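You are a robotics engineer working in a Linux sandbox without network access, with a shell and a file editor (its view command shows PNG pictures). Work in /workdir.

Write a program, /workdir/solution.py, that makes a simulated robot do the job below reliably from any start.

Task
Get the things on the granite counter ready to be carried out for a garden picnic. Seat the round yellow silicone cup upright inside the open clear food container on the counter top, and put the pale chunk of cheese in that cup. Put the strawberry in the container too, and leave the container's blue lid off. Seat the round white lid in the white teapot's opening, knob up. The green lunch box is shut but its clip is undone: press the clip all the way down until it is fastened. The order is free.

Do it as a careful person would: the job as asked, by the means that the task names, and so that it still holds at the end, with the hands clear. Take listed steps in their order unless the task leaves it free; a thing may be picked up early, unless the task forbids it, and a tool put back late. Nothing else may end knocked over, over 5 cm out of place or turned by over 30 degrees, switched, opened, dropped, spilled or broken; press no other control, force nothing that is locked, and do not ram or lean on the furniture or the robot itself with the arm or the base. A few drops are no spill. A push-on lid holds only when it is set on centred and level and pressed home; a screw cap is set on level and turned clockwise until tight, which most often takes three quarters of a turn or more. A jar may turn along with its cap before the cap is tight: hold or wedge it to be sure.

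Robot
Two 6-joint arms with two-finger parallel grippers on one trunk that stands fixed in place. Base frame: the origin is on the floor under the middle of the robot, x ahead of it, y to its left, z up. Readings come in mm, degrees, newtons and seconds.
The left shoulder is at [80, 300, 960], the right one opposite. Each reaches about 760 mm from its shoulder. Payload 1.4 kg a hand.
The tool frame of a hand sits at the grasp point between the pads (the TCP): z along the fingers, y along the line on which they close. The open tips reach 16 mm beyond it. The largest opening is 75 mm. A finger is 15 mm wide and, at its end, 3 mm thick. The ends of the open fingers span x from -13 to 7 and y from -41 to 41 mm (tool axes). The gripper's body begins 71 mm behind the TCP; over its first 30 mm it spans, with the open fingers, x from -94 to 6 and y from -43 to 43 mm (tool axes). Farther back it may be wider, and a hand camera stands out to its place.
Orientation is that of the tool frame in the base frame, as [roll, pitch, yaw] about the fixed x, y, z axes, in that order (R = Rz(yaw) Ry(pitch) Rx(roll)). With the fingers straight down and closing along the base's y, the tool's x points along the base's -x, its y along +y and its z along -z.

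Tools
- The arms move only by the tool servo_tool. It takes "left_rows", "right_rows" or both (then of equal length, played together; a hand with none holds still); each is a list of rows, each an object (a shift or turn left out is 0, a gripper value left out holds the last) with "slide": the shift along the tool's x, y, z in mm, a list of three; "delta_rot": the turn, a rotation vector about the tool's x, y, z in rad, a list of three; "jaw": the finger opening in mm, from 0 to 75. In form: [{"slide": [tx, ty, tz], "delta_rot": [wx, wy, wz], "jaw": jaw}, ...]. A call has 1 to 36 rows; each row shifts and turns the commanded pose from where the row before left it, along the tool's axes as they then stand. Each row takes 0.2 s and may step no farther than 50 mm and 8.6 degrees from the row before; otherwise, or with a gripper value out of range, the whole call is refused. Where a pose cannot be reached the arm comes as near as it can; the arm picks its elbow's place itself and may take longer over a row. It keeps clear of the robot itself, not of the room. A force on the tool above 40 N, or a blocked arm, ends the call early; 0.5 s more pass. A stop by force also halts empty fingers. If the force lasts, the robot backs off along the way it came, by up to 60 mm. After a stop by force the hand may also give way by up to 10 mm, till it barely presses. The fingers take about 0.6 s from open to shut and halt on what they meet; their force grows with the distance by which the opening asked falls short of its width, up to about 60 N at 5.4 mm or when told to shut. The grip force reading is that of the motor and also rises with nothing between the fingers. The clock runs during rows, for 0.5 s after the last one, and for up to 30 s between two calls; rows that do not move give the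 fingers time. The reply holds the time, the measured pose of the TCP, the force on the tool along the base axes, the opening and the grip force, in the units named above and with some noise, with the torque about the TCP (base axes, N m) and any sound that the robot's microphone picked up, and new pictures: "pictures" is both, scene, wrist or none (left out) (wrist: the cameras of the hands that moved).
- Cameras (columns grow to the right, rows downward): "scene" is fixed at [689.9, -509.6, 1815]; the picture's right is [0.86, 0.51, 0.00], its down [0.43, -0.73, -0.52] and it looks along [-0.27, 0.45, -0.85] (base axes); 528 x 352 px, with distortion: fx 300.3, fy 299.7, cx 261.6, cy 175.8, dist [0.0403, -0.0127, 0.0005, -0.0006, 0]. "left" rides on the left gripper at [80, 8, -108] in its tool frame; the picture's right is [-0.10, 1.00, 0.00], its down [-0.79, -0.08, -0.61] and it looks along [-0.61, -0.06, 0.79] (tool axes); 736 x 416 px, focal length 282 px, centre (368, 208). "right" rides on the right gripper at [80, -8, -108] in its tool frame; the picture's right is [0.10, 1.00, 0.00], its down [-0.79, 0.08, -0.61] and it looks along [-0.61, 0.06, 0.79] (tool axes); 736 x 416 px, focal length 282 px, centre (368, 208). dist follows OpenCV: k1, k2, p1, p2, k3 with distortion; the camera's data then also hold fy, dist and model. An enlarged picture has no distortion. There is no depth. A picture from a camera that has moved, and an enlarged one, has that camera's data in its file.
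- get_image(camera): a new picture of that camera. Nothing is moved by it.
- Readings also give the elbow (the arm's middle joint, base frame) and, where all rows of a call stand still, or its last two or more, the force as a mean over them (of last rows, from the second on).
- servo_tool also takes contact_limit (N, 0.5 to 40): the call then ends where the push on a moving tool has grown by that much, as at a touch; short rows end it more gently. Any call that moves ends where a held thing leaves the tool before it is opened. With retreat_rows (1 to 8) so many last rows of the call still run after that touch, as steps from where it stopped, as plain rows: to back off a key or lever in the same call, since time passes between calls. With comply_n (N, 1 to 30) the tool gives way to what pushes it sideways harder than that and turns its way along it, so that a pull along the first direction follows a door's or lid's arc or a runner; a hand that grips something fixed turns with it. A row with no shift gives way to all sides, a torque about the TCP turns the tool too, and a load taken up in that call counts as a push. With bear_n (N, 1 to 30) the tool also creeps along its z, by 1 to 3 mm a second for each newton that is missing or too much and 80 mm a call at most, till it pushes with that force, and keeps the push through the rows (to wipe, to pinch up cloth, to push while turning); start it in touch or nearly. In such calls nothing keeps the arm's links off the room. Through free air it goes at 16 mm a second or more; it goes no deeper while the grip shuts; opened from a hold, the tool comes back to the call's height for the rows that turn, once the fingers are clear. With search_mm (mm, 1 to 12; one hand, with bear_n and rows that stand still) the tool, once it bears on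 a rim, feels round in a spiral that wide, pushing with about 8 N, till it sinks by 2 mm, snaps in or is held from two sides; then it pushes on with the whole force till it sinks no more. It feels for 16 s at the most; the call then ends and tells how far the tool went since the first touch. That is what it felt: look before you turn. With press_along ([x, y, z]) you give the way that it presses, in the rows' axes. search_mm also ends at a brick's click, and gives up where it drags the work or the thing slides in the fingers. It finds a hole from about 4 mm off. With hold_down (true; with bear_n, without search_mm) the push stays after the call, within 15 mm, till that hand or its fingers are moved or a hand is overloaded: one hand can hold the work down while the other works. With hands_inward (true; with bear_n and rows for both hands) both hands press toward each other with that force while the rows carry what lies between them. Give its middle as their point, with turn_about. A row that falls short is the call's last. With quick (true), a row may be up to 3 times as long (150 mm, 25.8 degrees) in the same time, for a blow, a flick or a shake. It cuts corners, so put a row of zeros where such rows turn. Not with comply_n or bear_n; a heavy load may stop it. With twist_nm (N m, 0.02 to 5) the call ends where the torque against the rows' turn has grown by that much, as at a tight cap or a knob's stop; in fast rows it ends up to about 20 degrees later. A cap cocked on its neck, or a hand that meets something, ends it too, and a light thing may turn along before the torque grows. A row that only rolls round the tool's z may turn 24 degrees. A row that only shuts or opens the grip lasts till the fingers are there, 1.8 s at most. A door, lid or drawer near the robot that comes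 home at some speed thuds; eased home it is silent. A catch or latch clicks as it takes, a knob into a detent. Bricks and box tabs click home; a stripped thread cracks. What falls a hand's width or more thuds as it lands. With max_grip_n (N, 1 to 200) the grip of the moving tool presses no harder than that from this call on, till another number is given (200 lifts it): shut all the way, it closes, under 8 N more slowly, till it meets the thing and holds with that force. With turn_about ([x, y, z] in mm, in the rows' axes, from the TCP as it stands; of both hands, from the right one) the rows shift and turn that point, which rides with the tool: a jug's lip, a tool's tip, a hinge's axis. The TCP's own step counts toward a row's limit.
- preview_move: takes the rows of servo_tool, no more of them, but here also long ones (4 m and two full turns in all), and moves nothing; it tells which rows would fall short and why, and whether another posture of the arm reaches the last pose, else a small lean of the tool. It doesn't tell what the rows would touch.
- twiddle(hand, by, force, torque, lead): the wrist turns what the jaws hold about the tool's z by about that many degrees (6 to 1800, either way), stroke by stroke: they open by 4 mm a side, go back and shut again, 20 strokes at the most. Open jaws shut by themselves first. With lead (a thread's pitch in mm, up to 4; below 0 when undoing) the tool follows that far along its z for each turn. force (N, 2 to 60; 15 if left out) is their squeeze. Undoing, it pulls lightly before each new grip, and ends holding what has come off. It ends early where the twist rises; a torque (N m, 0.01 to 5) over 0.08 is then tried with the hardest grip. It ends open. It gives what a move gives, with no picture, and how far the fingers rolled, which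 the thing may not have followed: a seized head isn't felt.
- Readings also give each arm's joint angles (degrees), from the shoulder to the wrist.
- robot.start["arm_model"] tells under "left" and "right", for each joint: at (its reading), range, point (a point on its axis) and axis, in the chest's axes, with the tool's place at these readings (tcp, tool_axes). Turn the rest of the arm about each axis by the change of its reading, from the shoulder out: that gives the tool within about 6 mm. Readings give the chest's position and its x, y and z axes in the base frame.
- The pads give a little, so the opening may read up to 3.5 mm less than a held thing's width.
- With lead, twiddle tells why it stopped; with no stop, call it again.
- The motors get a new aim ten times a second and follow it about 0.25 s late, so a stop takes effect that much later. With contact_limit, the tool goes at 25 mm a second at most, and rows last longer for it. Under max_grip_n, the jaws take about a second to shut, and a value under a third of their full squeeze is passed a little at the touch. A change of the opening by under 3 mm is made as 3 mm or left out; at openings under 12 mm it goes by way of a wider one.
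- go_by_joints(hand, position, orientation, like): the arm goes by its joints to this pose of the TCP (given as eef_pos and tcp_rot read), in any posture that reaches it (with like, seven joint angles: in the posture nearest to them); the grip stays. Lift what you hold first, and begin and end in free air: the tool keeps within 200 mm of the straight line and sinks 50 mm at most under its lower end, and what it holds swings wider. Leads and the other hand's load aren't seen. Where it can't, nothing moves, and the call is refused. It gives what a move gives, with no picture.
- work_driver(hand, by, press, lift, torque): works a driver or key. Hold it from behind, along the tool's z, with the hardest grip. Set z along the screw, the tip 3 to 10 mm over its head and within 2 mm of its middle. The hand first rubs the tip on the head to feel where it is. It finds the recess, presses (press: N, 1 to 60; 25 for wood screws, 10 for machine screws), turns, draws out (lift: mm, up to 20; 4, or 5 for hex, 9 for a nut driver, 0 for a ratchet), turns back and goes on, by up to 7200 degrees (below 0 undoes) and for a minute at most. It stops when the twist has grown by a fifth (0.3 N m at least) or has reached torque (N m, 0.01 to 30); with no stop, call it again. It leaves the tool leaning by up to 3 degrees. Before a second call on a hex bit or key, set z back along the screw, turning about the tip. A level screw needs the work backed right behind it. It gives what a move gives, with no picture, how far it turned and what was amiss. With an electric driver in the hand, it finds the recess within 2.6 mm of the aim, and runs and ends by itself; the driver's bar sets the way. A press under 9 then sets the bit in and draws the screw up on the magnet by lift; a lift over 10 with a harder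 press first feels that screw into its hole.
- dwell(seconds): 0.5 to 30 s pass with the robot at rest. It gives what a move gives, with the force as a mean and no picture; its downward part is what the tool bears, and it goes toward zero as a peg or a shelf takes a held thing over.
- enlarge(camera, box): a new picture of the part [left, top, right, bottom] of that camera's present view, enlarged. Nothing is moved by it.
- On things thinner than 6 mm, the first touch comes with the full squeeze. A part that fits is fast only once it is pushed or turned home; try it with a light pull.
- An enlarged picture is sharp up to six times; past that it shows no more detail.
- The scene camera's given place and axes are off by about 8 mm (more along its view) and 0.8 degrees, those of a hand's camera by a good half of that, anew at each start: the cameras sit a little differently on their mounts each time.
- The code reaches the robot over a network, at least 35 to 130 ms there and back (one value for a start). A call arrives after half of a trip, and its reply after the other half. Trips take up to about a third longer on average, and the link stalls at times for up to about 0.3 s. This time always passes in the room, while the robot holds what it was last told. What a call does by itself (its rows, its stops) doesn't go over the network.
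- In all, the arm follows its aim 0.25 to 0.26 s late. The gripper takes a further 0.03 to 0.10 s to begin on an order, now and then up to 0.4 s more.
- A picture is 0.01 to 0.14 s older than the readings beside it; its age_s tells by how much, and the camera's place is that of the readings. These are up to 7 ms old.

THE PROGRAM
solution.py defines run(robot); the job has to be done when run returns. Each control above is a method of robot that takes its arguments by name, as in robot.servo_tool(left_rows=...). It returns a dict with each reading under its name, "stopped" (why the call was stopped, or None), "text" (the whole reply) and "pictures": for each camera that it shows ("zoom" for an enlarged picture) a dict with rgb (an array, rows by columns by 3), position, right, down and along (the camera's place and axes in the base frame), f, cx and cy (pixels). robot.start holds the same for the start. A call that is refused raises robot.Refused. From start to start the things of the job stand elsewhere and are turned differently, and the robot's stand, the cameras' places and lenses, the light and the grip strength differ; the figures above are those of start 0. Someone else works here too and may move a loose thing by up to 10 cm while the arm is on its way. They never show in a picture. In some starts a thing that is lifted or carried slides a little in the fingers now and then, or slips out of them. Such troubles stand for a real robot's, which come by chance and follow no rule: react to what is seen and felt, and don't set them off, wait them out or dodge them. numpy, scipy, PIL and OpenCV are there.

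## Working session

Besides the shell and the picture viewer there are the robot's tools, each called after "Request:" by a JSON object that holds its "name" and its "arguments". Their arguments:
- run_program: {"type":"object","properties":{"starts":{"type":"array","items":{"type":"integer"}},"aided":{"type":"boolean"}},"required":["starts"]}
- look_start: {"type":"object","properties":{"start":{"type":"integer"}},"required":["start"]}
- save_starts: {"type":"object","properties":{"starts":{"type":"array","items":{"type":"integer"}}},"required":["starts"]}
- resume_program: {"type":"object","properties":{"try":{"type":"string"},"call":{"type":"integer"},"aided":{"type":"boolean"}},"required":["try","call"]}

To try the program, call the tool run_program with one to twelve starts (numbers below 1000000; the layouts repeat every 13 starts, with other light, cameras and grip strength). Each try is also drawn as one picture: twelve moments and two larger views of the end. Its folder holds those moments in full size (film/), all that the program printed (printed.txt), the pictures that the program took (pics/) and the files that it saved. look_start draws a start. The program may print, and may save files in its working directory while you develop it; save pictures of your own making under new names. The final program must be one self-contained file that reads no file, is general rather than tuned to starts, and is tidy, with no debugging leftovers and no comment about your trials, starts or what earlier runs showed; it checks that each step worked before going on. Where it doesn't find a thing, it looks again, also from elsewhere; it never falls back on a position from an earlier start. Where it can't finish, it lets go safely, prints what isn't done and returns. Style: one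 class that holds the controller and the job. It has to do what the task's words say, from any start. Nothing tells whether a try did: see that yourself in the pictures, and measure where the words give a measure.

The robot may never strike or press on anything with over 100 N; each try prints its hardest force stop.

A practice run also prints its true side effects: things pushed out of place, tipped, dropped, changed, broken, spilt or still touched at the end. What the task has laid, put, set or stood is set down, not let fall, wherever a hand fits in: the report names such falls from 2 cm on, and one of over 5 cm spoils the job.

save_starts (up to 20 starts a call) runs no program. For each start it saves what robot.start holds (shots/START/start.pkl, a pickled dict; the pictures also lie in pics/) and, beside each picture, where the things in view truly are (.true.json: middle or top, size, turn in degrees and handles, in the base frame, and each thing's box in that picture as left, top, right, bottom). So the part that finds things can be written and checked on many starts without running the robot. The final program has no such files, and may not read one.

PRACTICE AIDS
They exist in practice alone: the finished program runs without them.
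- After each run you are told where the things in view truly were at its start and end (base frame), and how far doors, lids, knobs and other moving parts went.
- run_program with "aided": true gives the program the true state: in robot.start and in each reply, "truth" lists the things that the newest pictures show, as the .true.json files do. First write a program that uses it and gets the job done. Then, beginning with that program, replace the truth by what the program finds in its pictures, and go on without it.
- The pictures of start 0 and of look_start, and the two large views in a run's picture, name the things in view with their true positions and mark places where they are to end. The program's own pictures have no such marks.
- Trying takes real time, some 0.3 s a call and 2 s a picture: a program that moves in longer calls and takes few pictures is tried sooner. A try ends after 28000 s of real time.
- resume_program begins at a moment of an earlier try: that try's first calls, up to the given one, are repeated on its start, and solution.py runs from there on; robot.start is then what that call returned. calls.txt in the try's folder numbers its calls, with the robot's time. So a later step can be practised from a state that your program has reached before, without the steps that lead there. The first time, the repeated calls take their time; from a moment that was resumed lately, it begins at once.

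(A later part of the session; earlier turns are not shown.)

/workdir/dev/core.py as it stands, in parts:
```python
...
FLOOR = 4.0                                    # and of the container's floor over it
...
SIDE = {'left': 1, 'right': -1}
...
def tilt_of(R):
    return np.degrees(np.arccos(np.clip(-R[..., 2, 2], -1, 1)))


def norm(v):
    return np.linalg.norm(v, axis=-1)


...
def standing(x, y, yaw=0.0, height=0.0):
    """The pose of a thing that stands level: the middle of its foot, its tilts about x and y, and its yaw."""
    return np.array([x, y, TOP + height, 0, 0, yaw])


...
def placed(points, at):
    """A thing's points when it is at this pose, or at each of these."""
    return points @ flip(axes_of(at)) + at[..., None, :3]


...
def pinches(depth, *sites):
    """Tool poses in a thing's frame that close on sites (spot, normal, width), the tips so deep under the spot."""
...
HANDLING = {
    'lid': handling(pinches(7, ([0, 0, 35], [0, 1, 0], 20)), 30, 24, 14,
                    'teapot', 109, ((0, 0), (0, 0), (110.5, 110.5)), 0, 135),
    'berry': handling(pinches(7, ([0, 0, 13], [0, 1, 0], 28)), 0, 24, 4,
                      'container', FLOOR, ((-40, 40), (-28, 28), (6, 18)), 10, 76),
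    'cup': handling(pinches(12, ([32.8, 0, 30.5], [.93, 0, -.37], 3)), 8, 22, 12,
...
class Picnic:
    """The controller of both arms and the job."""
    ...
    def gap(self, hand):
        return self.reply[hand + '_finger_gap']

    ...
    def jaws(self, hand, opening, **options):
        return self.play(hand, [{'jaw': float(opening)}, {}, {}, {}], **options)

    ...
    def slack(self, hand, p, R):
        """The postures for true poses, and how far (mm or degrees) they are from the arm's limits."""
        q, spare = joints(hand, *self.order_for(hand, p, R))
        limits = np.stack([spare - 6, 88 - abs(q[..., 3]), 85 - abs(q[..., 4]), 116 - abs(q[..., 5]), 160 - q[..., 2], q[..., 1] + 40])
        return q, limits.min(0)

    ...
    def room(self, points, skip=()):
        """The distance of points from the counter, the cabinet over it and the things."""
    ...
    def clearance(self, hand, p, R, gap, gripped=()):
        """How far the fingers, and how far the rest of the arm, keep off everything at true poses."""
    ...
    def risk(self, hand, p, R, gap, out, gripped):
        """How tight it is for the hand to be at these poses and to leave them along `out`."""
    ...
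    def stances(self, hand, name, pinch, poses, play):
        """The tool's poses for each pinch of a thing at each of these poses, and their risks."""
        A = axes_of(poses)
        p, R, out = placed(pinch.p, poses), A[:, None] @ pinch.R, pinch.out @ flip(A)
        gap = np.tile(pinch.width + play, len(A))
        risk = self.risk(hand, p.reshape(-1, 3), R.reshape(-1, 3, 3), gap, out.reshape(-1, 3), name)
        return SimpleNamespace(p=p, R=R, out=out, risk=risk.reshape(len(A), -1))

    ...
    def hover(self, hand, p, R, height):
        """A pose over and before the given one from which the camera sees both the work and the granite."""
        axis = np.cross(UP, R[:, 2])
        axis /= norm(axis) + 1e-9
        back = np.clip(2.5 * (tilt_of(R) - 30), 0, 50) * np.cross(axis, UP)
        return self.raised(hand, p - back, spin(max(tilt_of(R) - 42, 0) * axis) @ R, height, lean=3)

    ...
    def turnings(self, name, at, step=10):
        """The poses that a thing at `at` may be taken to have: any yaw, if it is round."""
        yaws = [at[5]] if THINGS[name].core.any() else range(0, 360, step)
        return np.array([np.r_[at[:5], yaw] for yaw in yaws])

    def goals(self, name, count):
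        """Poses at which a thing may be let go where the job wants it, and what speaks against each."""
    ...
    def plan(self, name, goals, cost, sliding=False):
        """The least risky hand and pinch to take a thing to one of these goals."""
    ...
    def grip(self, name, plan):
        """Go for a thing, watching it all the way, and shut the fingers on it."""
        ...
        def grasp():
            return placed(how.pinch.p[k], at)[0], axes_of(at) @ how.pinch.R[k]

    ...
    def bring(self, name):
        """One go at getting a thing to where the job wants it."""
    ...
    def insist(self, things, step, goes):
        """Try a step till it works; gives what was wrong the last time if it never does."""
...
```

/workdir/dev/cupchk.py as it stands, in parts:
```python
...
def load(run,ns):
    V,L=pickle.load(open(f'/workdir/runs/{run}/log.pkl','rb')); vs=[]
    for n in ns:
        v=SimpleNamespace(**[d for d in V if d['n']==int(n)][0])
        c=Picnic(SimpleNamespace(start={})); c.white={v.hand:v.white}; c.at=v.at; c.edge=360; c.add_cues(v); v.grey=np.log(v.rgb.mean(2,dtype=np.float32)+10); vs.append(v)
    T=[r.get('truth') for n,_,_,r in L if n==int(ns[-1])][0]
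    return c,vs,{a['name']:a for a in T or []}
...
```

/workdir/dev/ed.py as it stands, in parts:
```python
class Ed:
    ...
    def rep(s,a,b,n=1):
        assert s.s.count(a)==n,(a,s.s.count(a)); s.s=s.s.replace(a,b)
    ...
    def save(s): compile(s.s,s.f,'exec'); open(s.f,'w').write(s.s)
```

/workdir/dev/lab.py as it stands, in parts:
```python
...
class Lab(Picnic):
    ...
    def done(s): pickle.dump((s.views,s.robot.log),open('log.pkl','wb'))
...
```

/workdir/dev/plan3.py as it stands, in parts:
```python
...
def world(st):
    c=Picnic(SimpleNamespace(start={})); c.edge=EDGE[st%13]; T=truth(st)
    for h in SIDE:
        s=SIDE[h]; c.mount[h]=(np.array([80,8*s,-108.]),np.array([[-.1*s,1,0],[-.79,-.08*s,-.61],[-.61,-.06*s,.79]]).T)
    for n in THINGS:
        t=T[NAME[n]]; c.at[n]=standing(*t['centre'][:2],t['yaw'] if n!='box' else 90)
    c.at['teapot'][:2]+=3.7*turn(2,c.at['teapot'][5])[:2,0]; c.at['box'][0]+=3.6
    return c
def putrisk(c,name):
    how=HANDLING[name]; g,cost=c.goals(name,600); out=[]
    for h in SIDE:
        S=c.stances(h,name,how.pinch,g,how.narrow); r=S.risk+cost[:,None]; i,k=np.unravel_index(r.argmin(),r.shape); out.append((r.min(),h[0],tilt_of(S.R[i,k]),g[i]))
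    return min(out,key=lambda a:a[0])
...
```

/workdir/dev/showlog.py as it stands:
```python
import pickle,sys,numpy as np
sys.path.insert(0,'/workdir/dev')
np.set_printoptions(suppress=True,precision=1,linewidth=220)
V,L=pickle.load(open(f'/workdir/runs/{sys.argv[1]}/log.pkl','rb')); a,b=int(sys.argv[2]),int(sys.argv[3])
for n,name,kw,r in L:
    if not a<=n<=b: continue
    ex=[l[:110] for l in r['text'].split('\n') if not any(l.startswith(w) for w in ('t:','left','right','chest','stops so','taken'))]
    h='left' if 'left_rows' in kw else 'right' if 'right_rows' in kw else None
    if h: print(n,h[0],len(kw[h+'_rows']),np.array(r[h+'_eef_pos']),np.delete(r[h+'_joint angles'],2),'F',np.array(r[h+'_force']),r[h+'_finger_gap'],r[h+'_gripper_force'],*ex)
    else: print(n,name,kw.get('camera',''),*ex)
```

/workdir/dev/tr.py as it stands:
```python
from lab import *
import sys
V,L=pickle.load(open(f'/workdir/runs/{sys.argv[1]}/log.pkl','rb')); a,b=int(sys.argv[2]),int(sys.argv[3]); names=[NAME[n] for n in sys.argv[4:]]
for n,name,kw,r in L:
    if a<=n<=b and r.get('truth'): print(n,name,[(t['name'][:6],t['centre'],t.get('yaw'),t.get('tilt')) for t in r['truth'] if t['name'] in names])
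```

```bash
cd /workdir/dev; cat plan3.py; grep -h "^cup namespace" ../runs/072_start*/log.txt | cut -c1-150 | head -30; for s in 66 67 68 69 70 71 72 73 74 75 76 78; do echo $s L$((s%13)) $(grep -A40 "shut cup" ../runs/072_start$s/log.txt | grep -m1 "put risk"); done
```

```text
from off1 import *
def world(st):
    c=Picnic(SimpleNamespace(start={})); c.edge=EDGE[st%13]; T=truth(st)
    for h in SIDE:
        s=SIDE[h]; c.mount[h]=(np.array([80,8*s,-108.]),np.array([[-.1*s,1,0],[-.79,-.08*s,-.61],[-.61,-.06*s,.79]]).T)
    for n in THINGS:
        t=T[NAME[n]]; c.at[n]=standing(*t['centre'][:2],t['yaw'] if n!='box' else 90)
    c.at['teapot'][:2]+=3.7*turn(2,c.at['teapot'][5])[:2,0]; c.at['box'][0]+=3.6
    return c
def putrisk(c,name):
    how=HANDLING[name]; g,cost=c.goals(name,600); out=[]
    for h in SIDE:
        S=c.stances(h,name,how.pinch,g,how.narrow); r=S.risk+cost[:,None]; i,k=np.unravel_index(r.argmin(),r.shape); out.append((r.min(),h[0],tilt_of(S.R[i,k]),g[i]))
    return min(out,key=lambda a:a[0])
if __name__=='__main__':
  for st in range(13):
    c=world(st); at=c.at['container']; s=f"L{st} span {min(norm(at[:2]-x[:2]) for x in SHOULDER.values()):.0f} yaw {at[5]%180:.0f}"
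    for n in ('berry','cup','cheese'):
        r=putrisk(c,n); p=c.plan(n,*c.goals(n,600)); s+=f' | {n} put {r[0]:.1f}{r[1]} t{r[2]:.0f} plan {p.risk:.1f}{p.hand[0]}'
        c.at[n]=standing(*r[3][[0,1,5]],HANDLING[n].rest+(3 if n=='cheese' else 0))
    p=c.plan('lid',*c.goals('lid',600)); print(s,f'| lid {p.risk:.1f}',flush=True)
cup namespace(risk=np.float64(14.358998455840238), hand='left', pinch=np.int64(21), yaw=np.float64(230.0), goal=array([ 638.4,  -76.1,  926.7,   -1.7,
cup namespace(risk=np.float64(4.061077453699291), hand='right', pinch=np.int64(15), yaw=np.float64(270.0), goal=array([563. , -29.1, 930.2,  -4.7,   3
cup namespace(risk=np.float64(7.444098832156724), hand='left', pinch=np.int64(17), yaw=np.float64(240.0), goal=array([ 660.8,  136.6,  930.6,   -3.4, 
cup namespace(risk=np.float64(1.5905433962279683), hand='right', pinch=np.int64(17), yaw=np.float64(290.0), goal=array([614.8, -61.3, 926.2,  -1.7,   
cup namespace(risk=np.float64(6.972410273334846), hand='left', pinch=np.int64(14), yaw=np.float64(140.0), goal=array([600.6,  33.5, 931.9,   1.6,   4.
cup namespace(risk=np.float64(13.624578106778106), hand='right', pinch=np.int64(23), yaw=np.float64(290.0), goal=array([594.4,  48.5, 929.4,  -4.4,  -
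cup namespace(risk=np.float64(5.2906508009448165), hand='left', pinch=np.int64(14), yaw=np.float64(80.0), goal=array([593.2,  36.5, 930.3,   4.9,   3.
cup namespace(risk=np.float64(10.278324036319974), hand='left', pinch=np.int64(10), yaw=np.float64(130.0), goal=array([575.5,  29.2, 929.4,  -0.1,  -2
cup namespace(risk=np.float64(2.650041511616487), hand='left', pinch=np.int64(12), yaw=np.float64(150.0), goal=array([544.4, -32. , 927.1,   2.8,   1.
cup namespace(risk=np.float64(1.837105374812331), hand='right', pinch=np.int64(16), yaw=np.float64(150.0), goal=array([561.9, -56.4, 926. ,  -1.2,   2
cup namespace(risk=np.float64(3.954148503015487), hand='left', pinch=np.int64(17), yaw=np.float64(220.0), goal=array([ 598.5,  -33.2,  927.8,   -3.4, 
cup namespace(risk=np.float64(2.387320452415557), hand='left', pinch=np.int64(7), yaw=np.float64(200.0), goal=array([558.4,  34.7, 927.1,   2.4,  -2.6
cup namespace(risk=np.float64(3.044143236060027), hand='left', pinch=np.int64(14), yaw=np.float64(120.0), goal=array([586.5,  68.6, 927.8,   4.5,   4.
cup namespace(risk=np.float64(3.5780863744593), hand='left', pinch=np.int64(1), yaw=np.float64(180.0), goal=array([593.6, 108.2, 927.1,   2.4,  -2.6, 
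66 L1 put risk 17.53399609246821 [-22.4 6.3 16.5]
67 L2 put risk 6.998767583277285 [-7.9 10.9 14.3]
68 L3 put risk 12.065330882076093 [13.5 1. 14.3]
69 L4 put risk 2.1341436910239233 [16.6 2.2 15.4]
70 L5 put risk 8.692812539473188 [-21.3 -7.9 17.6]
71 L6 put risk 12.20045027618114 [-22.1 9.3 15. ]
72 L7 put risk 2.7970273613778476 [-21.6 10.8 16.2]
73 L8 put risk 2.0087203822900586 [-17.6 -0.6 12.4]
74 L9 put risk 4.742428242221392 [22.1 -9.2 12.6]
75 L10 put risk 2.2349690008716703 [20.5 9.1 13.1]
76 L11 put risk 3.7454414045620683 [ 0.9 7.8 16.8]
78 L0 put risk 2.6311675921749993 [20.5 9.1 13.1]
```

```bash
cd /workdir/dev; cat > plan4.py <<'E'
from plan3 import *
import sys
from multiprocessing import Pool
def one(a):
    st,narrow,zhi,depth=a
    how=HANDLING['cup']; how.narrow=narrow; how.spots=((-23,23),(-11,11),(10.5,zhi)); how.pinch=pinches(depth,([32.8,0,30.5],[.93,0,-.37],3))
    c=world(st); r=putrisk(c,'berry'); c.at['berry']=standing(*r[3][[0,1,5]],FLOOR); c.at.pop('cup')
    g,cost=c.goals('cup',4000); out=[]
    for h in SIDE:
        S=c.stances(h,'cup',how.pinch,g,how.narrow); r=S.risk+cost[:,None]; i,k=np.unravel_index(r.argmin(),r.shape)
        f,b=c.clearance(h,S.p[i,k][None],S.R[i,k][None],23,('counter',)); sl=c.slack(h,S.p[i,k],S.R[i,k])[1]
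        pts=placed(THINGS['cup'].hull,g[i]); cw=c.room(pts,('counter','berry')).min()
        out.append((r.min(),f'{r.min():4.1f}{h[0]} t{tilt_of(S.R[i,k]):.0f} f{f[0]:.0f} b{b[0]:.0f} s{sl:.0f} w{cw:.0f} be{norm(g[i,:2]-c.at["berry"][:2]):.0f} z{g[i,2]-TOP-4:.0f}'))
    return min(out)[1]
if __name__=='__main__':
    opts=eval(sys.argv[1]); sts=eval(sys.argv[2])
    with Pool(4) as P: R=P.map(one,[(st,*o) for st in sts for o in opts])
    for i,st in enumerate(sts): print('L%-2d'%st,' | '.join(f'{r:38s}' for r in R[i*len(opts):(i+1)*len(opts)]))
E
nproc; time python3 plan4.py "[(12,16,12),(20,16,12),(20,21,12),(20,21,9)]" "range(12)"
```

```text
2
L0   1.8l t34 f10 b30 s40 w4 be51 z9       |  1.8l t34 f10 b30 s40 w4 be51 z9       |  2.0l t34 f10 b31 s40 w4 be51 z10      |  1.9l t34 f12 b34 s39 w4 be51 z10     
L1   3.6r t50 f7 b20 s23 w4 be45 z11       |  6.4l t53 f2 b33 s41 w1 be52 z9        |  5.8r t35 f4 b45 s16 w5 be49 z16       |  5.0r t35 f5 b47 s16 w5 be49 z16      
L2   3.0r t44 f3 b22 s47 w5 be46 z8        |  3.7r t37 f8 b28 s26 w5 be46 z13       |  4.0r t41 f10 b29 s27 w3 be44 z10      |  3.4r t44 f4 b25 s46 w5 be46 z9       
L3   3.4l t50 f4 b20 s34 w5 be47 z11       |  6.9l t38 f2 b42 s26 w1 be49 z8        |  6.8l t38 f2 b42 s26 w1 be49 z8        |  5.8l t41 f3 b43 s41 w1 be49 z8       
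L4   2.9r t50 f7 b27 s36 w5 be50 z13       |  3.1r t50 f7 b27 s36 w5 be50 z13       |  3.5r t48 f7 b29 s33 w4 be49 z13       |  3.0r t49 f7 b25 s21 w5 be47 z11      
L5   4.7l t41 f2 b39 s22 w4 be48 z13       |  5.9l t57 f3 b25 s52 w1 be51 z9        |  6.3l t57 f2 b27 s52 w2 be51 z10       |  5.7l t57 f3 b30 s52 w2 be51 z10      
L6   2.7l t28 f6 b42 s32 w4 be48 z12       |  2.3l t22 f11 b33 s21 w4 be47 z8       |  2.3l t22 f11 b33 s21 w4 be47 z9       |  2.3l t22 f13 b36 s20 w4 be47 z9      
L7   1.3l t33 f5 b27 s22 w8 be48 z7        |  1.6l t37 f8 b29 s30 w8 be48 z9        |  1.7l t37 f9 b30 s30 w8 be48 z10       |  1.6l t33 f7 b30 s21 w8 be48 z8       
L8   3.0r t27 f3 b41 s34 w3 be55 z10       |  3.0r t27 f13 b35 s33 w6 be46 z13      |  3.4r t20 f7 b35 s20 w6 be44 z8        |  3.1r t21 f8 b38 s23 w6 be44 z8       
L9   3.8r t36 f3 b43 s34 w6 be46 z14       |  3.8r t27 f5 b28 s18 w6 be45 z10       |  3.9r t27 f7 b29 s17 w7 be45 z12       |  3.6l t47 f6 b26 s30 w4 be45 z10      
L10  2.0r t40 f4 b25 s34 w5 be49 z8        |  2.1l t22 f11 b34 s25 w6 be47 z10      |  2.0l t23 f7 b32 s24 w5 be48 z9        |  1.7l t24 f9 b35 s29 w5 be48 z9       
L11  1.3l t33 f6 b25 s34 w6 be49 z8        |  1.6l t34 f9 b30 s28 w4 be51 z10       |  1.7l t30 f7 b27 s19 w6 be49 z8        |  1.4l t33 f8 b28 s33 w6 be49 z8       
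real	3m12.085s
user	6m3.731s
sys	0m15.554s
```

```bash
cd /workdir; grep -l "slipped\|left the tool" runs/0[4-7]*/log.txt | while read f; do echo "== $f"; grep -B3 -A7 -m1 "slipped\|left the tool" $f | grep -v "hold \[" | cut -c1-170 | grep "!!\|TROUB\|TRUE"; done; ls -d runs/0[4-7]* | wc -l
```

```text
== runs/061_start58/log.txt
   take berry [412.6 195.9 925.6] [  0.   0. 170.] d [-0.1 -0.   0. ] sup 0.97 fill 0.68 TRUE [408. 195. 928.] -22.0 23
   take berry [412.6 196.  925.6] [  0.   0. 170.] d [0.  0.1 0. ] sup 0.97 fill 0.74 TRUE [408. 195. 928.] -22.0 23
 [82] !! stopped in row 3 (left hand): the held thing left the tool; the commanded pose is now the measured one ['stopped in row 3 (left hand): the held thing left the to
   shut berry gap 26.5 5.0 TRUE [408. 196. 928.] -22.0 23
   in hand berry [413.  196.2 958.9] [ -1.9  -5.2 169.9] d [0. 0. 0.] sup 0.00 fill 0.70 gap 26.5 5.0 TRUE [408. 195. 962.] -23.0 28
== runs/061_start59/log.txt
   take berry [412.1 111.8 925.6] [ 0.  0. 50.] d [-0.2  0.3  0. ] sup 0.94 fill 0.90 TRUE [409. 111. 928.] 90.0 23
   take berry [411.8 111.6 925.6] [ 0.  0. 50.] d [-0.3 -0.1  0. ] sup 0.91 fill 0.92 TRUE [409. 111. 928.] 90.0 23
 [87] !! stopped in row 2 (right hand): the held thing left the tool; the commanded pose is now the measured one ['stopped in row 2 (right hand): the held thing left the 
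   shut berry gap 24.1 6.4 TRUE [408. 112. 928.] 88.0 22
   in hand berry [410.5 111.4 956.1] [ 2.2 -1.9 50. ] d [0. 0. 0.] sup 0.00 fill 0.75 gap 24.1 6.4 TRUE [408. 112. 963.] 89.0 24
== runs/061_start60/log.txt
   take berry [422.3 129.9 925.6] [ 0.  0. 50.] d [-0.5 -0.1  0. ] sup 1.00 fill 0.80 TRUE [426. 133. 928.] 108.0 23
   take berry [422.5 128.5 925.6] [ 0.  0. 50.] d [ 0.2 -1.4  0. ] sup 0.98 fill 0.58 TRUE [426. 133. 928.] 108.0 23
 [87] !! stopped in row 1 (right hand): the held thing left the tool; the commanded pose is now the measured one ['stopped in row 1 (right hand): the held thing left the 
   shut berry gap 24.8 6.0 TRUE [427. 133. 928.] 108.0 23
   in hand berry [422.4 128.5 953.9] [ 2.1 -1.7 50. ] d [0. 0. 0.] sup 0.00 fill 0.83 gap 24.8 5.6 TRUE [427. 132. 959.] 109.0 23
== runs/061_start61/log.txt
   take berry [470.    7.9 925.6] [  0.   0. 190.] d [-0.8 -0.   0. ] sup 0.62 fill 0.78 TRUE [470.   9. 928.] -108.0 23
   shut berry gap 25.1 0.1 TRUE [470.  10. 928.] -107.0 23
TROUBLE the berry slipped out of the fingers
   locate container [577.  -25.6 942.8] [0.  0.  1.9] d [0.1 0.1 0. ] sup 0.82 TRUE [575. -25. 943.] -179.0 0
   locate berry [471.1   9.4 925.6] [   0.    0. -170.] d [0.5 1.4 0. ] sup 0.67 TRUE [470.  10. 928.] -106.0 23
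   take berry [470.6   9.3 925.6] [ 0.  0. 30.] d [-0.5 -0.1  0. ] sup 0.63 fill 0.80 TRUE [470.  10. 928.] -106.0 23
== runs/061_start65/log.txt
   take berry [434.1 294.6 925.6] [0. 0. 0.] d [ 0.1 -0.2  0. ] sup 0.81 fill 0.97 TRUE [430. 295. 928.] 155.0 23
   take berry [433.6 294.7 925.6] [0. 0. 0.] d [-0.5  0.1  0. ] sup 0.79 fill 0.97 TRUE [430. 295. 928.] 155.0 23
 [73] !! stopped in row 2 (left hand): the held thing left the tool; the commanded pose is now the measured one ['stopped in row 2 (left hand): the held thing left the to
   shut berry gap 26.4 8.4 TRUE [430. 295. 928.] 155.0 23
   in hand berry [435.2 294.1 958.7] [-0.1 -5.4 -0. ] d [ 0. -0. -0.] sup 0.69 fill 0.97 gap 26.4 8.0 TRUE [431. 295. 962.] 156.0 17
== runs/061_start77/log.txt
   take berry [632.8 104.5 925.6] [  0.   0. 340.] d [-0.1 -0.   0. ] sup 0.96 fill 0.79 TRUE [629. 105. 928.] -16.0 23
   take berry [632.3 104.6 925.6] [  0.   0. 340.] d [-0.5  0.1  0. ] sup 0.93 fill 0.87 TRUE [629. 105. 928.] -16.0 23
 [92] !! stopped in row 3 (left hand): the held thing left the tool; the commanded pose is now the measured one ['stopped in row 3 (left hand): the held thing left the to
   shut berry gap 25.7 7.0 TRUE [629. 104. 928.] -16.0 23
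   in hand berry [631.9 104.5 958.3] [ -1.  -3. -20.] d [0. 0. 0.] sup 0.00 fill 0.86 gap 25.7 6.2 TRUE [629. 104. 962.] -16.0 25
== runs/072_start68/log.txt
   take lid [ 415.9 -224.1  933.6] [  0.   0. 350.] d [ 3.3  0.8 -0.4] sup 0.54 fill 0.41 TRUE [ 419. -221.  934.] -2.0 0
   shut lid gap 18.8 29.3 TRUE [ 419. -221.  934.] -2.0 0
 [46] !! stopped in row 6 (right hand): the held thing left the tool; the commanded pose is now the measured one [0.8 0.3 1.7]
TROUBLE stopped in row 6 (right hand): the held thing left the tool; the commanded pose is now the measured one
   locate teapot [ 677.2 -244.6  972.9] [  0.   0. 303.] d [ 0.2 -0.2  0. ] sup 0.85 TRUE [ 679. -236.  973.] -53.0 0
   locate lid [ 363.9 -218.9  934. ] [  0.   0. -10.] d [ 9.6 -5.9  0. ] sup 0.96 TRUE [ 371. -215.  934.] -7.0 0
== runs/072_start74/log.txt
   take cheese [ 554.4 -133.   927. ] [  0.    0.  113.2] d [0.9 0.8 0. ] sup 0.77 fill 0.78 TRUE [ 550. -133.  927.] 112.0 0
   shut cheese gap 37.7 5.9 TRUE [ 550. -133.  927.] 111.0 0
 [159] !! stopped in row 5 (right hand): the held thing left the tool; the commanded pose is now the measured one [-3.8 -1.4 -1.5]
TROUBLE stopped in row 5 (right hand): the held thing left the tool; the commanded pose is now the measured one
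   locate cup [592.7 -42.1 933.2] [  0.   0. 174.] d [-1.  -0.7  0. ] sup 0.71 TRUE [592. -41. 934.] 19.0 0
   check container [579.3 -28.7 942.8] [ 0.  0. -1.] d [ 0.3 -0.3  0. ] sup 0.90 TRUE [577. -28. 943.] 179.0 0
   check cheese [593.1 -42.3 949. ] [  0.    0.  113.2] d [38.4 90.9 22. ] sup 0.00 fill 0.00 TRUE [ 553. -132.  927.] 113.0 0
85
```

```bash
cd /workdir/dev; cat ed.py; cat > e18.py <<'E'
from ed import Ed
e=Ed()
e.rep("""        for height in (0, 25):
            within = np.flatnonzero(risk < 100)
""","""        for height in (0, 25):
            within = np.flatnonzero(risk < 100)
            if not height:
                pads = np.linspace(-.5, .5, 9)[:, None] * (gap[within, None] * R[within, :, 1])[:, None]
                risk[within] += 30 * (self.room(pads + (p + 8 * R[..., 2])[within, None], (gripped, 'counter')).min(1, initial=9) < 1)
""")
e.rep('''"""How tight it is for the hand to be at these poses and to leave them along `out`."""''','''"""How tight it is for the hand to be at these poses, with nothing else between the pads, and to leave them along `out`."""''')
e.rep("""pinches(12, ([32.8, 0, 30.5], [.93, 0, -.37], 3)), 8, 22, 12,
                    'container', FLOOR, ((-23, 23), (-11, 11), (10.5, 16)), 5, 78)""","""pinches(11, ([32.8, 0, 30.5], [.93, 0, -.37], 3)), 8, 22, 20,
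                    'container', FLOOR, ((-23, 23), (-11, 11), (10.5, 19)), 5, 78)""")
e.rep("""        self.grip(name, plan)
        hand, at = plan.hand, self.at.pop(name)
""","""        self.grip(name, plan)
        if self.within(name, 'container') and self.home is None:
            self.home = self.at['container'].copy()
        hand, at = plan.hand, self.at.pop(name)
""")
e.rep('"""Slide the container back, if it was drawn near."""','"""Slide the container back, if it was drawn near or has come along with something taken out of it."""')
e.save()
E
python3 e18.py; grep -n "narrow" core.py
```

```text
class Ed:
    def __init__(s,f='/workdir/dev/core.py'): s.f=f; s.s=open(f).read()
    def rep(s,a,b,n=1):
        assert s.s.count(a)==n,(a,s.s.count(a)); s.s=s.s.replace(a,b)
    def span(s,a,b,new):
        assert s.s.count(a)==1,(a,s.s.count(a))
        i=s.s.index(a); j=s.s.index(b,i+1) if b else len(s.s); s.s=s.s[:i]+new+s.s[j:]
    def save(s): compile(s.s,s.f,'exec'); open(s.f,'w').write(s.s)
244:def handling(pinch, squeeze, wide, narrow, host=None, rest=0, spots=None, lean=0, over=0):
1156:        cost += np.min([self.stances(hand, 'cup', how.pinch, cups, how.narrow).risk.min(1) for hand in SIDE], 0).clip(0, 20)
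1172:                put = self.stances(hand, name, how.pinch, goals, how.narrow).risk + np.reshape(cost, (-1, 1))
1188:            put = (self.stances(hand, name, how.pinch, goals, how.narrow).risk + cost[:, None]).min(0)
1318:        risk = self.stances(hand, held.name, pinch, goals, how.narrow).risk[:, 0] + cost
1378:        self.jaws(hand, np.clip(self.gap(hand) + HANDLING[held.name].narrow, 23, 75))
```

```bash
cd /workdir; cat > dev/e19.py <<'E'
from ed import Ed
e=Ed()
e.rep("""        for height in (0, 25):
            within = np.flatnonzero(risk < 100)
            if not height:
                pads = np.linspace(-.5, .5, 9)[:, None] * (gap[within, None] * R[within, :, 1])[:, None]
                risk[within] += 30 * (self.room(pads + (p + 8 * R[..., 2])[within, None], (gripped, 'counter')).min(1, initial=9) < 1)
            for i in np.array_split(within, len(within) // 1000 + 1):
                if len(i):
                    fingers, body = self.clearance(hand, p[i] + height * out[i], R[i], gap[i], (gripped, 'counter'))
                    risk[i] += (8 * np.exp(-fingers / 2.5) + 8 * np.exp(-body / 6)) / (1 + height / 10)
        return risk
""","""        skip, across = (gripped, 'counter'), np.linspace(-.5, .5, 9)[:, None]
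        for height in (0, 25):
            feasible = np.flatnonzero(risk < 100)
            for first in range(0, len(feasible), 1000):
                i = feasible[first:first + 1000]
                place = p[i] + height * out[i]
                fingers, body = self.clearance(hand, place, R[i], gap[i], skip)
                pads = (place + 8 * R[i, :, 2])[:, None] + across * (gap[i, None] * R[i, :, 1])[:, None]
                caught = self.room(pads, skip).min(1) < 1
                risk[i] += (8 * np.exp(-fingers / 2.5) + 8 * np.exp(-body / 6) + 30 * caught) / (1 + height / 10)
        return risk
""")
e.save()
E
cd dev; python3 e19.py; cd ..; cat > solution.py <<'E'
import sys
sys.path.insert(0,'/workdir/dev')
from lab import *
def run(robot):
    out=sys.stdout; sys.stdout=open('log.txt','w',buffering=1)
    c=Lab(robot,'/workdir/runs/072_start70/berry.pkl'); c.robot.n=157
    c.at['cup']=standing(595.7,29.9,114,FLOOR); c.doubted.update(('cup','container'))
    try: print(c.insist(('cup','container'),lambda:c.bring('cup'),4))
    finally: c.done(); sys.stdout=out
E
```

```text
(no output)
```

Request:
{"name": "resume_program", "arguments": {"try": "072_start70", "call": 157, "aided": true}}

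```text
start 70: the program ran to its end; ended at 304 s after 20 calls; force stops 0; side effects: none; picture: runs/076_start70/film.png
truly, at the start (base frame, mm): muffin cup middle [650.0, 190.0, 930.0], turned 46.0 degrees; food container middle [616.0, 47.0, 943.0], turned -161.0 degrees; parmesan chunk middle [454.0, 131.0, 927.0], turned -176.0 degrees; strawberry middle [453.0, 232.0, 928.0], turned -64.0 degrees; teapot lid middle [507.0, -127.0, 934.0], turned -154.0 degrees; teapot middle [650.0, -166.0, 973.0], turned -90.0 degrees; lunch box clip middle [539.0, 370.0, 976.0], turned to 90.0 degrees (shut 0.0, open 90.0); dishwasher start button middle [426.0, -325.0, 835.0], slid to -0.0 (shut 0.0, open 3.0); lunch box middle [626.0, 370.0, 936.0], turned -90.0 degrees; lunch box lid middle [627.0, 372.0, 982.0], turned to -0.0 degrees (shut 0.0, open 105.0); narrow cabinet drawer middle [631.0, 387.0, 775.0], slid to 0.0 (shut 0.0, open 400.0)
truly, at the end (base frame, mm): muffin cup middle [611.0, 32.0, 934.0], turned 0.0 degrees; food container middle [628.0, 42.0, 943.0], turned 174.0 degrees; parmesan chunk middle [454.0, 131.0, 927.0], turned -176.0 degrees; strawberry middle [653.0, 32.0, 932.0], turned -102.0 degrees; teapot lid middle [653.0, -168.0, 1043.0], turned -162.0 degrees; teapot middle [650.0, -166.0, 973.0], turned -91.0 degrees; lid middle [770.0, 60.0, 919.0], turned -90.0 degrees; dishwasher start button middle [426.0, -325.0, 835.0], slid to -0.0 (shut 0.0, open 3.0); lunch box lid middle [627.0, 372.0, 982.0], turned to -0.0 degrees (shut 0.0, open 105.0); lunch box middle [626.0, 370.0, 936.0], turned -90.0 degrees
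truly, parts that move: lunch box clip turns from 0 (shut) to 90 (open) degrees: 90 at the start, 90 to 90 on the way, 90 at the end; dishwasher start button slides from 0 (shut) to 3 (open) mm: -0 at the start, -0 to -0 on the way, -0 at the end; lunch box lid turns from 0 (shut) to 105 (open) degrees: -0 at the start, -0 to -0 on the way, -0 at the end; narrow cabinet drawer slides from 0 (shut) to 400 (open) mm: 0 at the start, 0 to 0 on the way, 0 at the end
```

```bash
cd /workdir; cut -c1-200 runs/076_start70/log.txt; python3 dev/tr.py 076_start70 158 200 cup container | cut -c1-120; python3 dev/showlog.py 076_start70 163 175
```

```text
 [159] look left 346 moved [ 0.3 -0.3  0.2] at [ 548.2   75.2 1062.9] tilt 34
   locate container [611.1  45.9 942.8] [ 0.   0.  15.6] d [-2.9  0.4  0. ] sup 0.84 TRUE [613.  48. 943.] -164.0 0
 [161] look left 313 moved [-0.5  0.6 -0.9] at [ 582.1   67.6 1024.1] tilt 33
   check container [610.8  45.9 942.8] [ 0.   0.  16.2] d [-0.3  0.   0. ] sup 0.92 TRUE [613.  48. 943.] -164.0 0
   check cup [598.7  31.9 933.2] [  0.    0.  111.6] d [6.8 0.8 0. ] sup 0.24 fill 0.84 TRUE [602.  26. 942.] 11.0 27
   check free cup [601.7  23.6 938.8] [-26.3  -1.  111.6] d [ 10.1 -14.3   7.2] sup 0.95 TRUE [602.  26. 942.] 11.0 27
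cup namespace(risk=np.float64(22.59752700756797), hand='left', pinch=np.int64(21), yaw=np.float64(250.0), goal=array([ 601.8,   52.9,  934. ,   -3.9,    3.4, -102.8]))
relay 22.336035120681597 [ 493.3    2.6  916.     0.     0.  -131.5]
 [163] look left 235 moved [-0.3 -0.7 -0.1] at [ 544.1   20.9 1028.3] tilt 41
   take cup [603.2  23.2 938.8] [-26.3  -1.  250. ] d [ 1.4 -0.4  0. ] sup 0.93 fill 0.63 TRUE [602.  26. 942.] 11.0 27
 [168] look left 181 moved [-0.1 -0.1  0.3] at [586.5   3.1 977.5] tilt 60
   take cup [603.2  23.2 938.8] [-26.3  -1.  250. ] d [0. 0. 0.] sup 0.00 fill 0.00 TRUE [601.  27. 941.] 11.0 26
   shut cup gap 2.9 9.3 TRUE [615.  35. 934.] 1.0 0
 [173] !! stopped in row 6 (left hand): the held thing left the tool; the commanded pose is now the measured one [-2.7  1.6 -0.8]
TROUBLE stopped in row 6 (left hand): the held thing left the tool; the commanded pose is now the measured one
 [175] look left 363 moved [0.4 0.1 0.1] at [ 550.4   96.6 1061.5] tilt 39
   locate container [626.8  40.1 942.8] [ 0.  0. -5.] d [15.9 -5.8  0. ] sup 0.69 TRUE [628.  42. 943.] 174.0 0
 [177] look left 285 moved [-0.1 -0.   0.1] at [ 596.9   65.8 1012.5] tilt 33
   check container [626.5  40.3 942.8] [ 0.   0.  -5.9] d [-0.2  0.2  0. ] sup 0.86 TRUE [628.  42. 943.] 174.0 0
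   check cup [609.8  29.6 933.2] [   0.     0.  -133.2] d [ 2.5 14.3  4. ] sup 0.67 fill 0.94 TRUE [611.  32. 934.] 0.0 0
   check free cup [610.3  30.1 930.8] [   0.1    0.6 -133.2] d [ 2.9 14.8  1.6] sup 0.93 TRUE [611.  32. 934.] 0.0 0
None
158 servo_tool [('muffin', [602.0, 26.0, 942.0], 11.0, 27), ('food c', [613.0, 48.0, 943.0], -164.0, 0)]
159 get_image [('muffin', [602.0, 26.0, 942.0], 11.0, 27), ('food c', [613.0, 48.0, 943.0], -164.0, 0)]
160 servo_tool [('muffin', [602.0, 26.0, 942.0], 11.0, 27), ('food c', [613.0, 48.0, 943.0], -164.0, 0)]
161 get_image [('muffin', [602.0, 26.0, 942.0], 11.0, 27), ('food c', [613.0, 48.0, 943.0], -164.0, 0)]
162 servo_tool [('muffin', [602.0, 26.0, 942.0], 11.0, 27), ('food c', [613.0, 48.0, 943.0], -164.0, 0)]
163 get_image [('muffin', [602.0, 26.0, 942.0], 11.0, 27), ('food c', [613.0, 48.0, 943.0], -164.0, 0)]
164 servo_tool [('muffin', [602.0, 26.0, 942.0], 11.0, 27), ('food c', [613.0, 48.0, 943.0], -164.0, 0)]
165 servo_tool [('muffin', [602.0, 26.0, 942.0], 11.0, 27), ('food c', [613.0, 48.0, 943.0], -164.0, 0)]
166 servo_tool [('muffin', [602.0, 26.0, 941.0], 12.0, 26), ('food c', [613.0, 48.0, 943.0], -164.0, 0)]
167 servo_tool [('muffin', [601.0, 27.0, 941.0], 11.0, 26), ('food c', [613.0, 49.0, 943.0], -165.0, 0)]
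168 get_image [('muffin', [601.0, 27.0, 941.0], 11.0, 26), ('food c', [613.0, 49.0, 943.0], -165.0, 0)]
169 servo_tool [('muffin', [602.0, 27.0, 941.0], 11.0, 25), ('food c', [613.0, 49.0, 943.0], -164.0, 0)]
170 servo_tool [('muffin', [601.0, 27.0, 941.0], 11.0, 25), ('food c', [613.0, 49.0, 943.0], -164.0, 0)]
171 servo_tool [('muffin', [601.0, 27.0, 941.0], 11.0, 25), ('food c', [612.0, 49.0, 943.0], -165.0, 0)]
172 servo_tool [('muffin', [615.0, 35.0, 934.0], 1.0, 0), ('food c', [632.0, 46.0, 943.0], 175.0, 0)]
173 servo_tool [('muffin', [611.0, 32.0, 934.0], 0.0, 0), ('food c', [628.0, 42.0, 943.0], 174.0, 0)]
174 servo_tool [('muffin', [611.0, 32.0, 934.0], 0.0, 0), ('food c', [628.0, 42.0, 943.0], 174.0, 0)]
175 get_image [('muffin', [611.0, 32.0, 934.0], 0.0, 0), ('food c', [628.0, 42.0, 943.0], 174.0, 0)]
176 servo_tool [('muffin', [611.0, 32.0, 934.0], 0.0, 0), ('food c', [628.0, 42.0, 943.0], 174.0, 0)]
177 get_image [('muffin', [611.0, 32.0, 934.0], 0.0, 0), ('food c', [628.0, 42.0, 943.0], 174.0, 0)]
163 get_image left
164 l 8 [ 586.9   -1.8 1006.6] [ 33.1  32.6  78.7   4.6 104.4   8.7] F [ 5.7 -2.5 -0.2] 25.9 0.0
165 l 6 [587.6  -2.4 996.1] [ 33.2  33.6  78.9   4.3 104.7   8.6] F [-0.8  0.9  0.9] 25.9 0.0
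166 l 5 [588.3  -4.3 985. ] [ 33.3  34.9  78.7   4.1 104.7   8.7] F [-1.7  1.9  2. ] 25.9 0.0
167 l 4 [587.6  -3.1 986.1] [ 33.3  34.6  78.8   4.4 104.7   8.7] F [ 5.  -2.1  0.2] 25.9 0.1
168 get_image left
169 l 2 [588.3  -2.9 985. ] [ 33.2  34.6  79.3   3.6 104.6   8.6] F [-0.8  1.  -0.8] 25.9 0.7
170 l 2 [587.5  -3.7 984.8] [ 33.3  34.6  79.4   3.6 104.6   8.7] F [ 8.2 -5.   1.1] 25.9 0.1
171 l 2 [587.   -1.5 986.4] [ 33.2  34.2  79.5   3.9 104.6   8.6] F [ 5.1 -4.1 -0.5] 25.9 0.3
172 l 4 [586.3  -1.6 989.9] [ 33.2  33.7  79.8   3.7 104.6   8.4] F [ 2.3 -2.3  0.3] 2.9 9.3
173 l 8 [ 581.7    1.8 1044.2] [ 33.2  28.6  79.    4.9 104.7   8.4] F [-2.7  1.6 -0.8] 0.0 43.1 stopped in row 6 (left hand): the held thing left the tool; the commanded pose is now the measured one
174 l 20 [ 554.3   91.6 1057.6] [13.1 30.9 61.1 52.1 72.9 85.7] F [-4.   0.2 -3. ] 0.0 43.8
175 get_image left
```

```bash
cd /workdir/dev; cat > plan5.py <<'E'
from lab import *
V,L=pickle.load(open('/workdir/runs/076_start70/log.pkl','rb'))
c=Picnic.__new__(Picnic); c.__dict__.update(pickle.load(open('/workdir/runs/072_start70/berry.pkl','rb')))
base=[v for v in V if v['n']==163][0]['at']; print(base, c.edge)
how=HANDLING['cup']
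for dx,dy in ((0,0),(-60,0),(-110,-20),(-150,-20)):
    c.at={k:a.copy() for k,a in base.items()}
    for k in ('container','cup','berry'): c.at[k][:2]+=dx,dy
    out=[]
    for h in SIDE:
        T=c.turnings('cup',c.at['cup'])
        for play in (22,12):
            S=c.stances(h,'cup',how.pinch,T,play); i,k=np.unravel_index(S.risk.argmin(),S.risk.shape)
            out.append(f'{h[0]} play{play} {S.risk.min():.1f} yaw{T[i,5]:.0f} t{tilt_of(S.R[i,k]):.0f}')
    print(dx,dy,out)
E
python3 plan5.py
```

```text
{'box': array([628.6, 368.4, 914. ,   0. ,   0. ,  90. ]), 'cup': array([602. ,  16.8, 925.2, -26.3,  -1. , 111.6]), 'cheese': array([452.6, 129.2, 914. ,   0. ,   0. ,   3.9]), 'teapot': array([ 648.7, -172.4,  914. ,    0. ,    0. ,  273. ]), 'container': array([610.8,  45.9, 914. ,   0. ,   0. ,  16.2]), 'lid': array([ 648.7, -172.4, 1023. ,    0. ,    0. ,    0. ]), 'berry': array([643.4,  35.4, 918. ,   0. ,   0. , -50.3])} 412.5
0 0 ['l play22 14.9 yaw240 t49', 'l play12 5.6 yaw240 t49', 'r play22 16.8 yaw150 t53', 'r play12 15.8 yaw310 t59']
-60 0 ['l play22 14.9 yaw240 t49', 'l play12 4.6 yaw240 t34', 'r play22 15.4 yaw330 t48', 'r play12 13.3 yaw330 t58']
-110 -20 ['l play22 14.9 yaw240 t49', 'l play12 4.5 yaw240 t34', 'r play22 13.6 yaw350 t55', 'r play12 5.7 yaw240 t39']
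-150 -20 ['l play22 14.9 yaw240 t49', 'l play12 4.5 yaw240 t29', 'r play22 12.7 yaw350 t45', 'r play12 5.4 yaw240 t34']
```

```bash
cd /workdir; cat > dev/e20.py <<'E'
from ed import Ed
e=Ed()
e.rep('''    def plan(self, name, goals, cost, sliding=False):
''','''    def leeway(self, name):
        """By how much the jaws stand wider than a thing as they go for it; inside the container there is less room."""
        return HANDLING[name].wide / (1 + self.within(name, 'container'))

    def plan(self, name, goals, cost, sliding=False):
''')
e.rep("take = self.stances(hand, name, how.pinch, takes, how.wide).risk","take = self.stances(hand, name, how.pinch, takes, self.leeway(name)).risk")
e.rep("self.turnings(name, self.at[name]), how.wide).risk.min(0)","self.turnings(name, self.at[name]), self.leeway(name)).risk.min(0)")
e.rep("self.hover(hand, *grasp(), 70), width + how.wide)","self.hover(hand, *grasp(), 70), width + self.leeway(name))")
e.rep("            self.jaws(hand, width + how.wide)\n","            self.jaws(hand, width + self.leeway(name))\n")
e.save()
E
cd dev; python3 e20.py
```

```text
(no output)
```

Request:
{"name": "resume_program", "arguments": {"try": "072_start70", "call": 157, "aided": true}}

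```text
start 70: the program ran to its end; ended at 359 s after 70 calls; force stops 0; side effects: none; picture: runs/077_start70/film.png
truly, at the start (base frame, mm): muffin cup middle [650.0, 190.0, 930.0], turned 46.0 degrees; food container middle [616.0, 47.0, 943.0], turned -161.0 degrees; parmesan chunk middle [454.0, 131.0, 927.0], turned -176.0 degrees; strawberry middle [453.0, 232.0, 928.0], turned -64.0 degrees; teapot lid middle [507.0, -127.0, 934.0], turned -154.0 degrees; teapot middle [650.0, -166.0, 973.0], turned -90.0 degrees; lunch box clip middle [539.0, 370.0, 976.0], turned to 90.0 degrees (shut 0.0, open 90.0); dishwasher start button middle [426.0, -325.0, 835.0], slid to -0.0 (shut 0.0, open 3.0); lunch box middle [626.0, 370.0, 936.0], turned -90.0 degrees; lunch box lid middle [627.0, 372.0, 982.0], turned to -0.0 degrees (shut 0.0, open 105.0); narrow cabinet drawer middle [631.0, 387.0, 775.0], slid to 0.0 (shut 0.0, open 400.0)
truly, at the end (base frame, mm): muffin cup middle [592.0, 37.0, 934.0], turned -11.0 degrees; food container middle [602.0, 35.0, 943.0], turned -156.0 degrees; parmesan chunk middle [454.0, 131.0, 927.0], turned -176.0 degrees; strawberry middle [633.0, 29.0, 932.0], turned -94.0 degrees; teapot lid middle [653.0, -168.0, 1043.0], turned -162.0 degrees; teapot middle [650.0, -166.0, 973.0], turned -91.0 degrees; lid middle [770.0, 60.0, 919.0], turned -90.0 degrees; lunch box lid middle [627.0, 372.0, 982.0], turned to -0.0 degrees (shut 0.0, open 105.0); lunch box middle [626.0, 370.0, 936.0], turned -90.0 degrees
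truly, parts that move: lunch box clip turns from 0 (shut) to 90 (open) degrees: 90 at the start, 90 to 90 on the way, 90 at the end; dishwasher start button slides from 0 (shut) to 3 (open) mm: -0 at the start, -0 to -0 on the way, -0 at the end; lunch box lid turns from 0 (shut) to 105 (open) degrees: -0 at the start, -0 to -0 on the way, -0 at the end; narrow cabinet drawer slides from 0 (shut) to 400 (open) mm: 0 at the start, 0 to 0 on the way, 0 at the end
```

```bash
cd /workdir; grep -v "look\|hold \[" runs/077_start70/log.txt | cut -c1-200
```

```text
   locate container [611.   46.  942.8] [ 0.   0.  15.7] d [-3.   0.5  0. ] sup 0.81 TRUE [613.  48. 943.] -164.0 0
   check container [610.8  46.  942.8] [ 0.   0.  16.1] d [-0.2 -0.   0. ] sup 0.86 TRUE [613.  48. 943.] -164.0 0
   check cup [602.7  29.6 929.2] [  0.    0.  111.5] d [10.9 -1.6 -4. ] sup 0.25 fill 0.90 TRUE [602.  26. 942.] 11.0 27
   check free cup [601.8  23.6 938.8] [-26.3  -1.  111.5] d [ 10.2 -14.4   7.1] sup 0.96 TRUE [602.  26. 942.] 11.0 27
cup namespace(risk=np.float64(14.266882599618862), hand='left', pinch=np.int64(13), yaw=np.float64(240.0), goal=array([ 603.6,   48.6,  932.5,   -2.5,    4. , -166.9]))
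relay 12.155358314076935 [ 493.3    2.6  916.     0.     0.  -131.5]
   take cup [602.7  23.  938.8] [-26.3  -1.  240. ] d [ 0.9 -0.5  0. ] sup 0.93 fill 0.80 TRUE [602.  26. 942.] 11.0 27
   take cup [604.9  22.1 938.8] [-26.3  -1.  240. ] d [ 2.2 -0.9  0. ] sup 0.81 fill 0.60 TRUE [602.  26. 942.] 11.0 27
   take cup [571.9  48.1 938.8] [-26.3  -1.  240. ] d [-33.  26.   0.] sup 0.29 fill 0.03 TRUE [605.  23. 938.] 28.0 12
   shut cup gap 2.0 9.5 TRUE [607.  25. 940.] 36.0 21
   in hand cup [ 599.3   25.4 1009.1] [ -26.1   -0.3 -120. ] d [-3.7  1.8 -4.8] sup 0.69 fill 0.71 gap 2.0 7.8 TRUE [ 601.   25. 1008.] 33.0 26
   put risk 0.17512767411521393 None
   in hand cup [462.4  24.7 974.2] [  -1.4    0.4 -150.2] d [ 0.5 -0.4 -0.6] sup 0.75 fill 0.70 gap 2.0 9.2 TRUE [463.  25. 973.] 5.0 2
   host cup gap 2.0 9.2 TRUE [463.  25. 973.] 5.0 2
   in hand cup [493.5   1.7 962.7] [  -2.1   -2.6 -149.9] d [-0.1  0.3 -0.1] sup 0.70 fill 0.70 gap 1.8 8.4 TRUE [495.   2. 962.] 5.0 5
   host cup gap 1.8 8.4 TRUE [495.   2. 962.] 5.0 5
   in hand cup [493.    1.9 942.7] [  -0.6   -1.  -150. ] d [-0.  -0.   0.1] sup 0.64 fill 0.70 gap 1.8 8.5 TRUE [494.   3. 941.] 5.0 3
   host cup gap 1.8 8.5 TRUE [494.   3. 941.] 5.0 3
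   down cup [492.6   2.7 932.2] [   0.1   -0.2 -150.1] d [-0.6  0.2  1. ] sup 0.00 gap 2.2 9.1 TRUE [493.   4. 931.] 5.0 3
cup namespace(risk=np.float64(6.978122755070497), hand='right', pinch=np.int64(19), yaw=np.float64(280.0), goal=array([592.4,  49.6, 932.1,  -4.7,   3.6, -94.5]))
   take cup [491.8   1.7 929.2] [  0.   0. 280.] d [-0.9 -1.   0. ] sup 0.82 fill 0.91 TRUE [493.   4. 930.] 5.0 0
   take cup [491.6   1.6 929.2] [  0.   0. 280.] d [-0.1 -0.2  0. ] sup 0.92 fill 0.92 TRUE [493.   4. 930.] 5.0 0
   take cup [492.    1.8 929.2] [  0.   0. 280.] d [0.4 0.2 0. ] sup 0.92 fill 0.91 TRUE [493.   4. 930.] 5.0 0
   shut cup gap 4.5 9.0 TRUE [496.   3. 932.] 4.0 4
   in hand cup [492.7   0.8 970.6] [  1.7  -1.4 -78.9] d [-1.8 -1.3  2.1] sup 0.90 fill 0.73 gap 4.5 8.5 TRUE [497.   3. 970.] 3.0 6
   put risk 10.258903825593856 [-13.3   1.1  19.4]
   in hand cup [ 544.1   36.5 1031.7] [   2.9    8.9 -107. ] d [-0.3  0.2 -0.1] sup 0.96 fill 0.73 gap 4.7 9.0 TRUE [ 548.   37. 1031.] -25.0 8
   host container [609.1  39.4 942.8] [ 0.   0.  18.2] d [-1.8 -6.6  0. ] sup 0.72 fill 0.84 gap 4.7 9.0 TRUE [611.  41. 943.] -159.0 0
   in hand cup [ 594.4   35.6 1009.1] [   2.7   -3.1 -107.1] d [ 0.   0.1 -0.2] sup 0.94 fill 0.73 gap 4.7 9.5 TRUE [ 598.   36. 1009.] -25.0 8
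   host container [610.2  38.8 942.8] [ 0.   0.  20.6] d [ 1.1 -0.6  0. ] sup 0.88 fill 0.90 gap 4.7 9.5 TRUE [611.  41. 943.] -159.0 0
   in hand cup [596.3  35.9 978.9] [   0.7   -0.3 -106.9] d [-0.2  0.   0.1] sup 0.96 fill 0.73 gap 4.7 8.8 TRUE [600.  36. 978.] -25.0 4
   host container [610.1  39.1 942.8] [ 0.   0.  20.4] d [ 1.  -0.3  0. ] sup 0.83 fill 0.81 gap 4.7 8.8 TRUE [611.  41. 943.] -159.0 0
   down cup [599.5  38.4 950.9] [  -0.1    1.1 -107. ] d [3.1 2.1 2.3] sup 0.00 gap 4.7 8.9 TRUE [603.  38. 950.] -25.0 3
   check container [600.2  32.4 942.8] [ 0.   0.  23.6] d [-10.7 -13.6   0. ] sup 0.78 TRUE [602.  35. 943.] -156.0 0
   check cup [590.8  34.2 933.2] [  0.    0.  -99.5] d [ 1.2 11.   0. ] sup 0.82 fill 0.92 TRUE [592.  37. 934.] -11.0 0
   check free cup [592.3  34.9 929. ] [ -0.8   0.4 -99.5] d [ 2.5 11.4 -4.3] sup 0.90 TRUE [592.  37. 934.] -11.0 0
None
```

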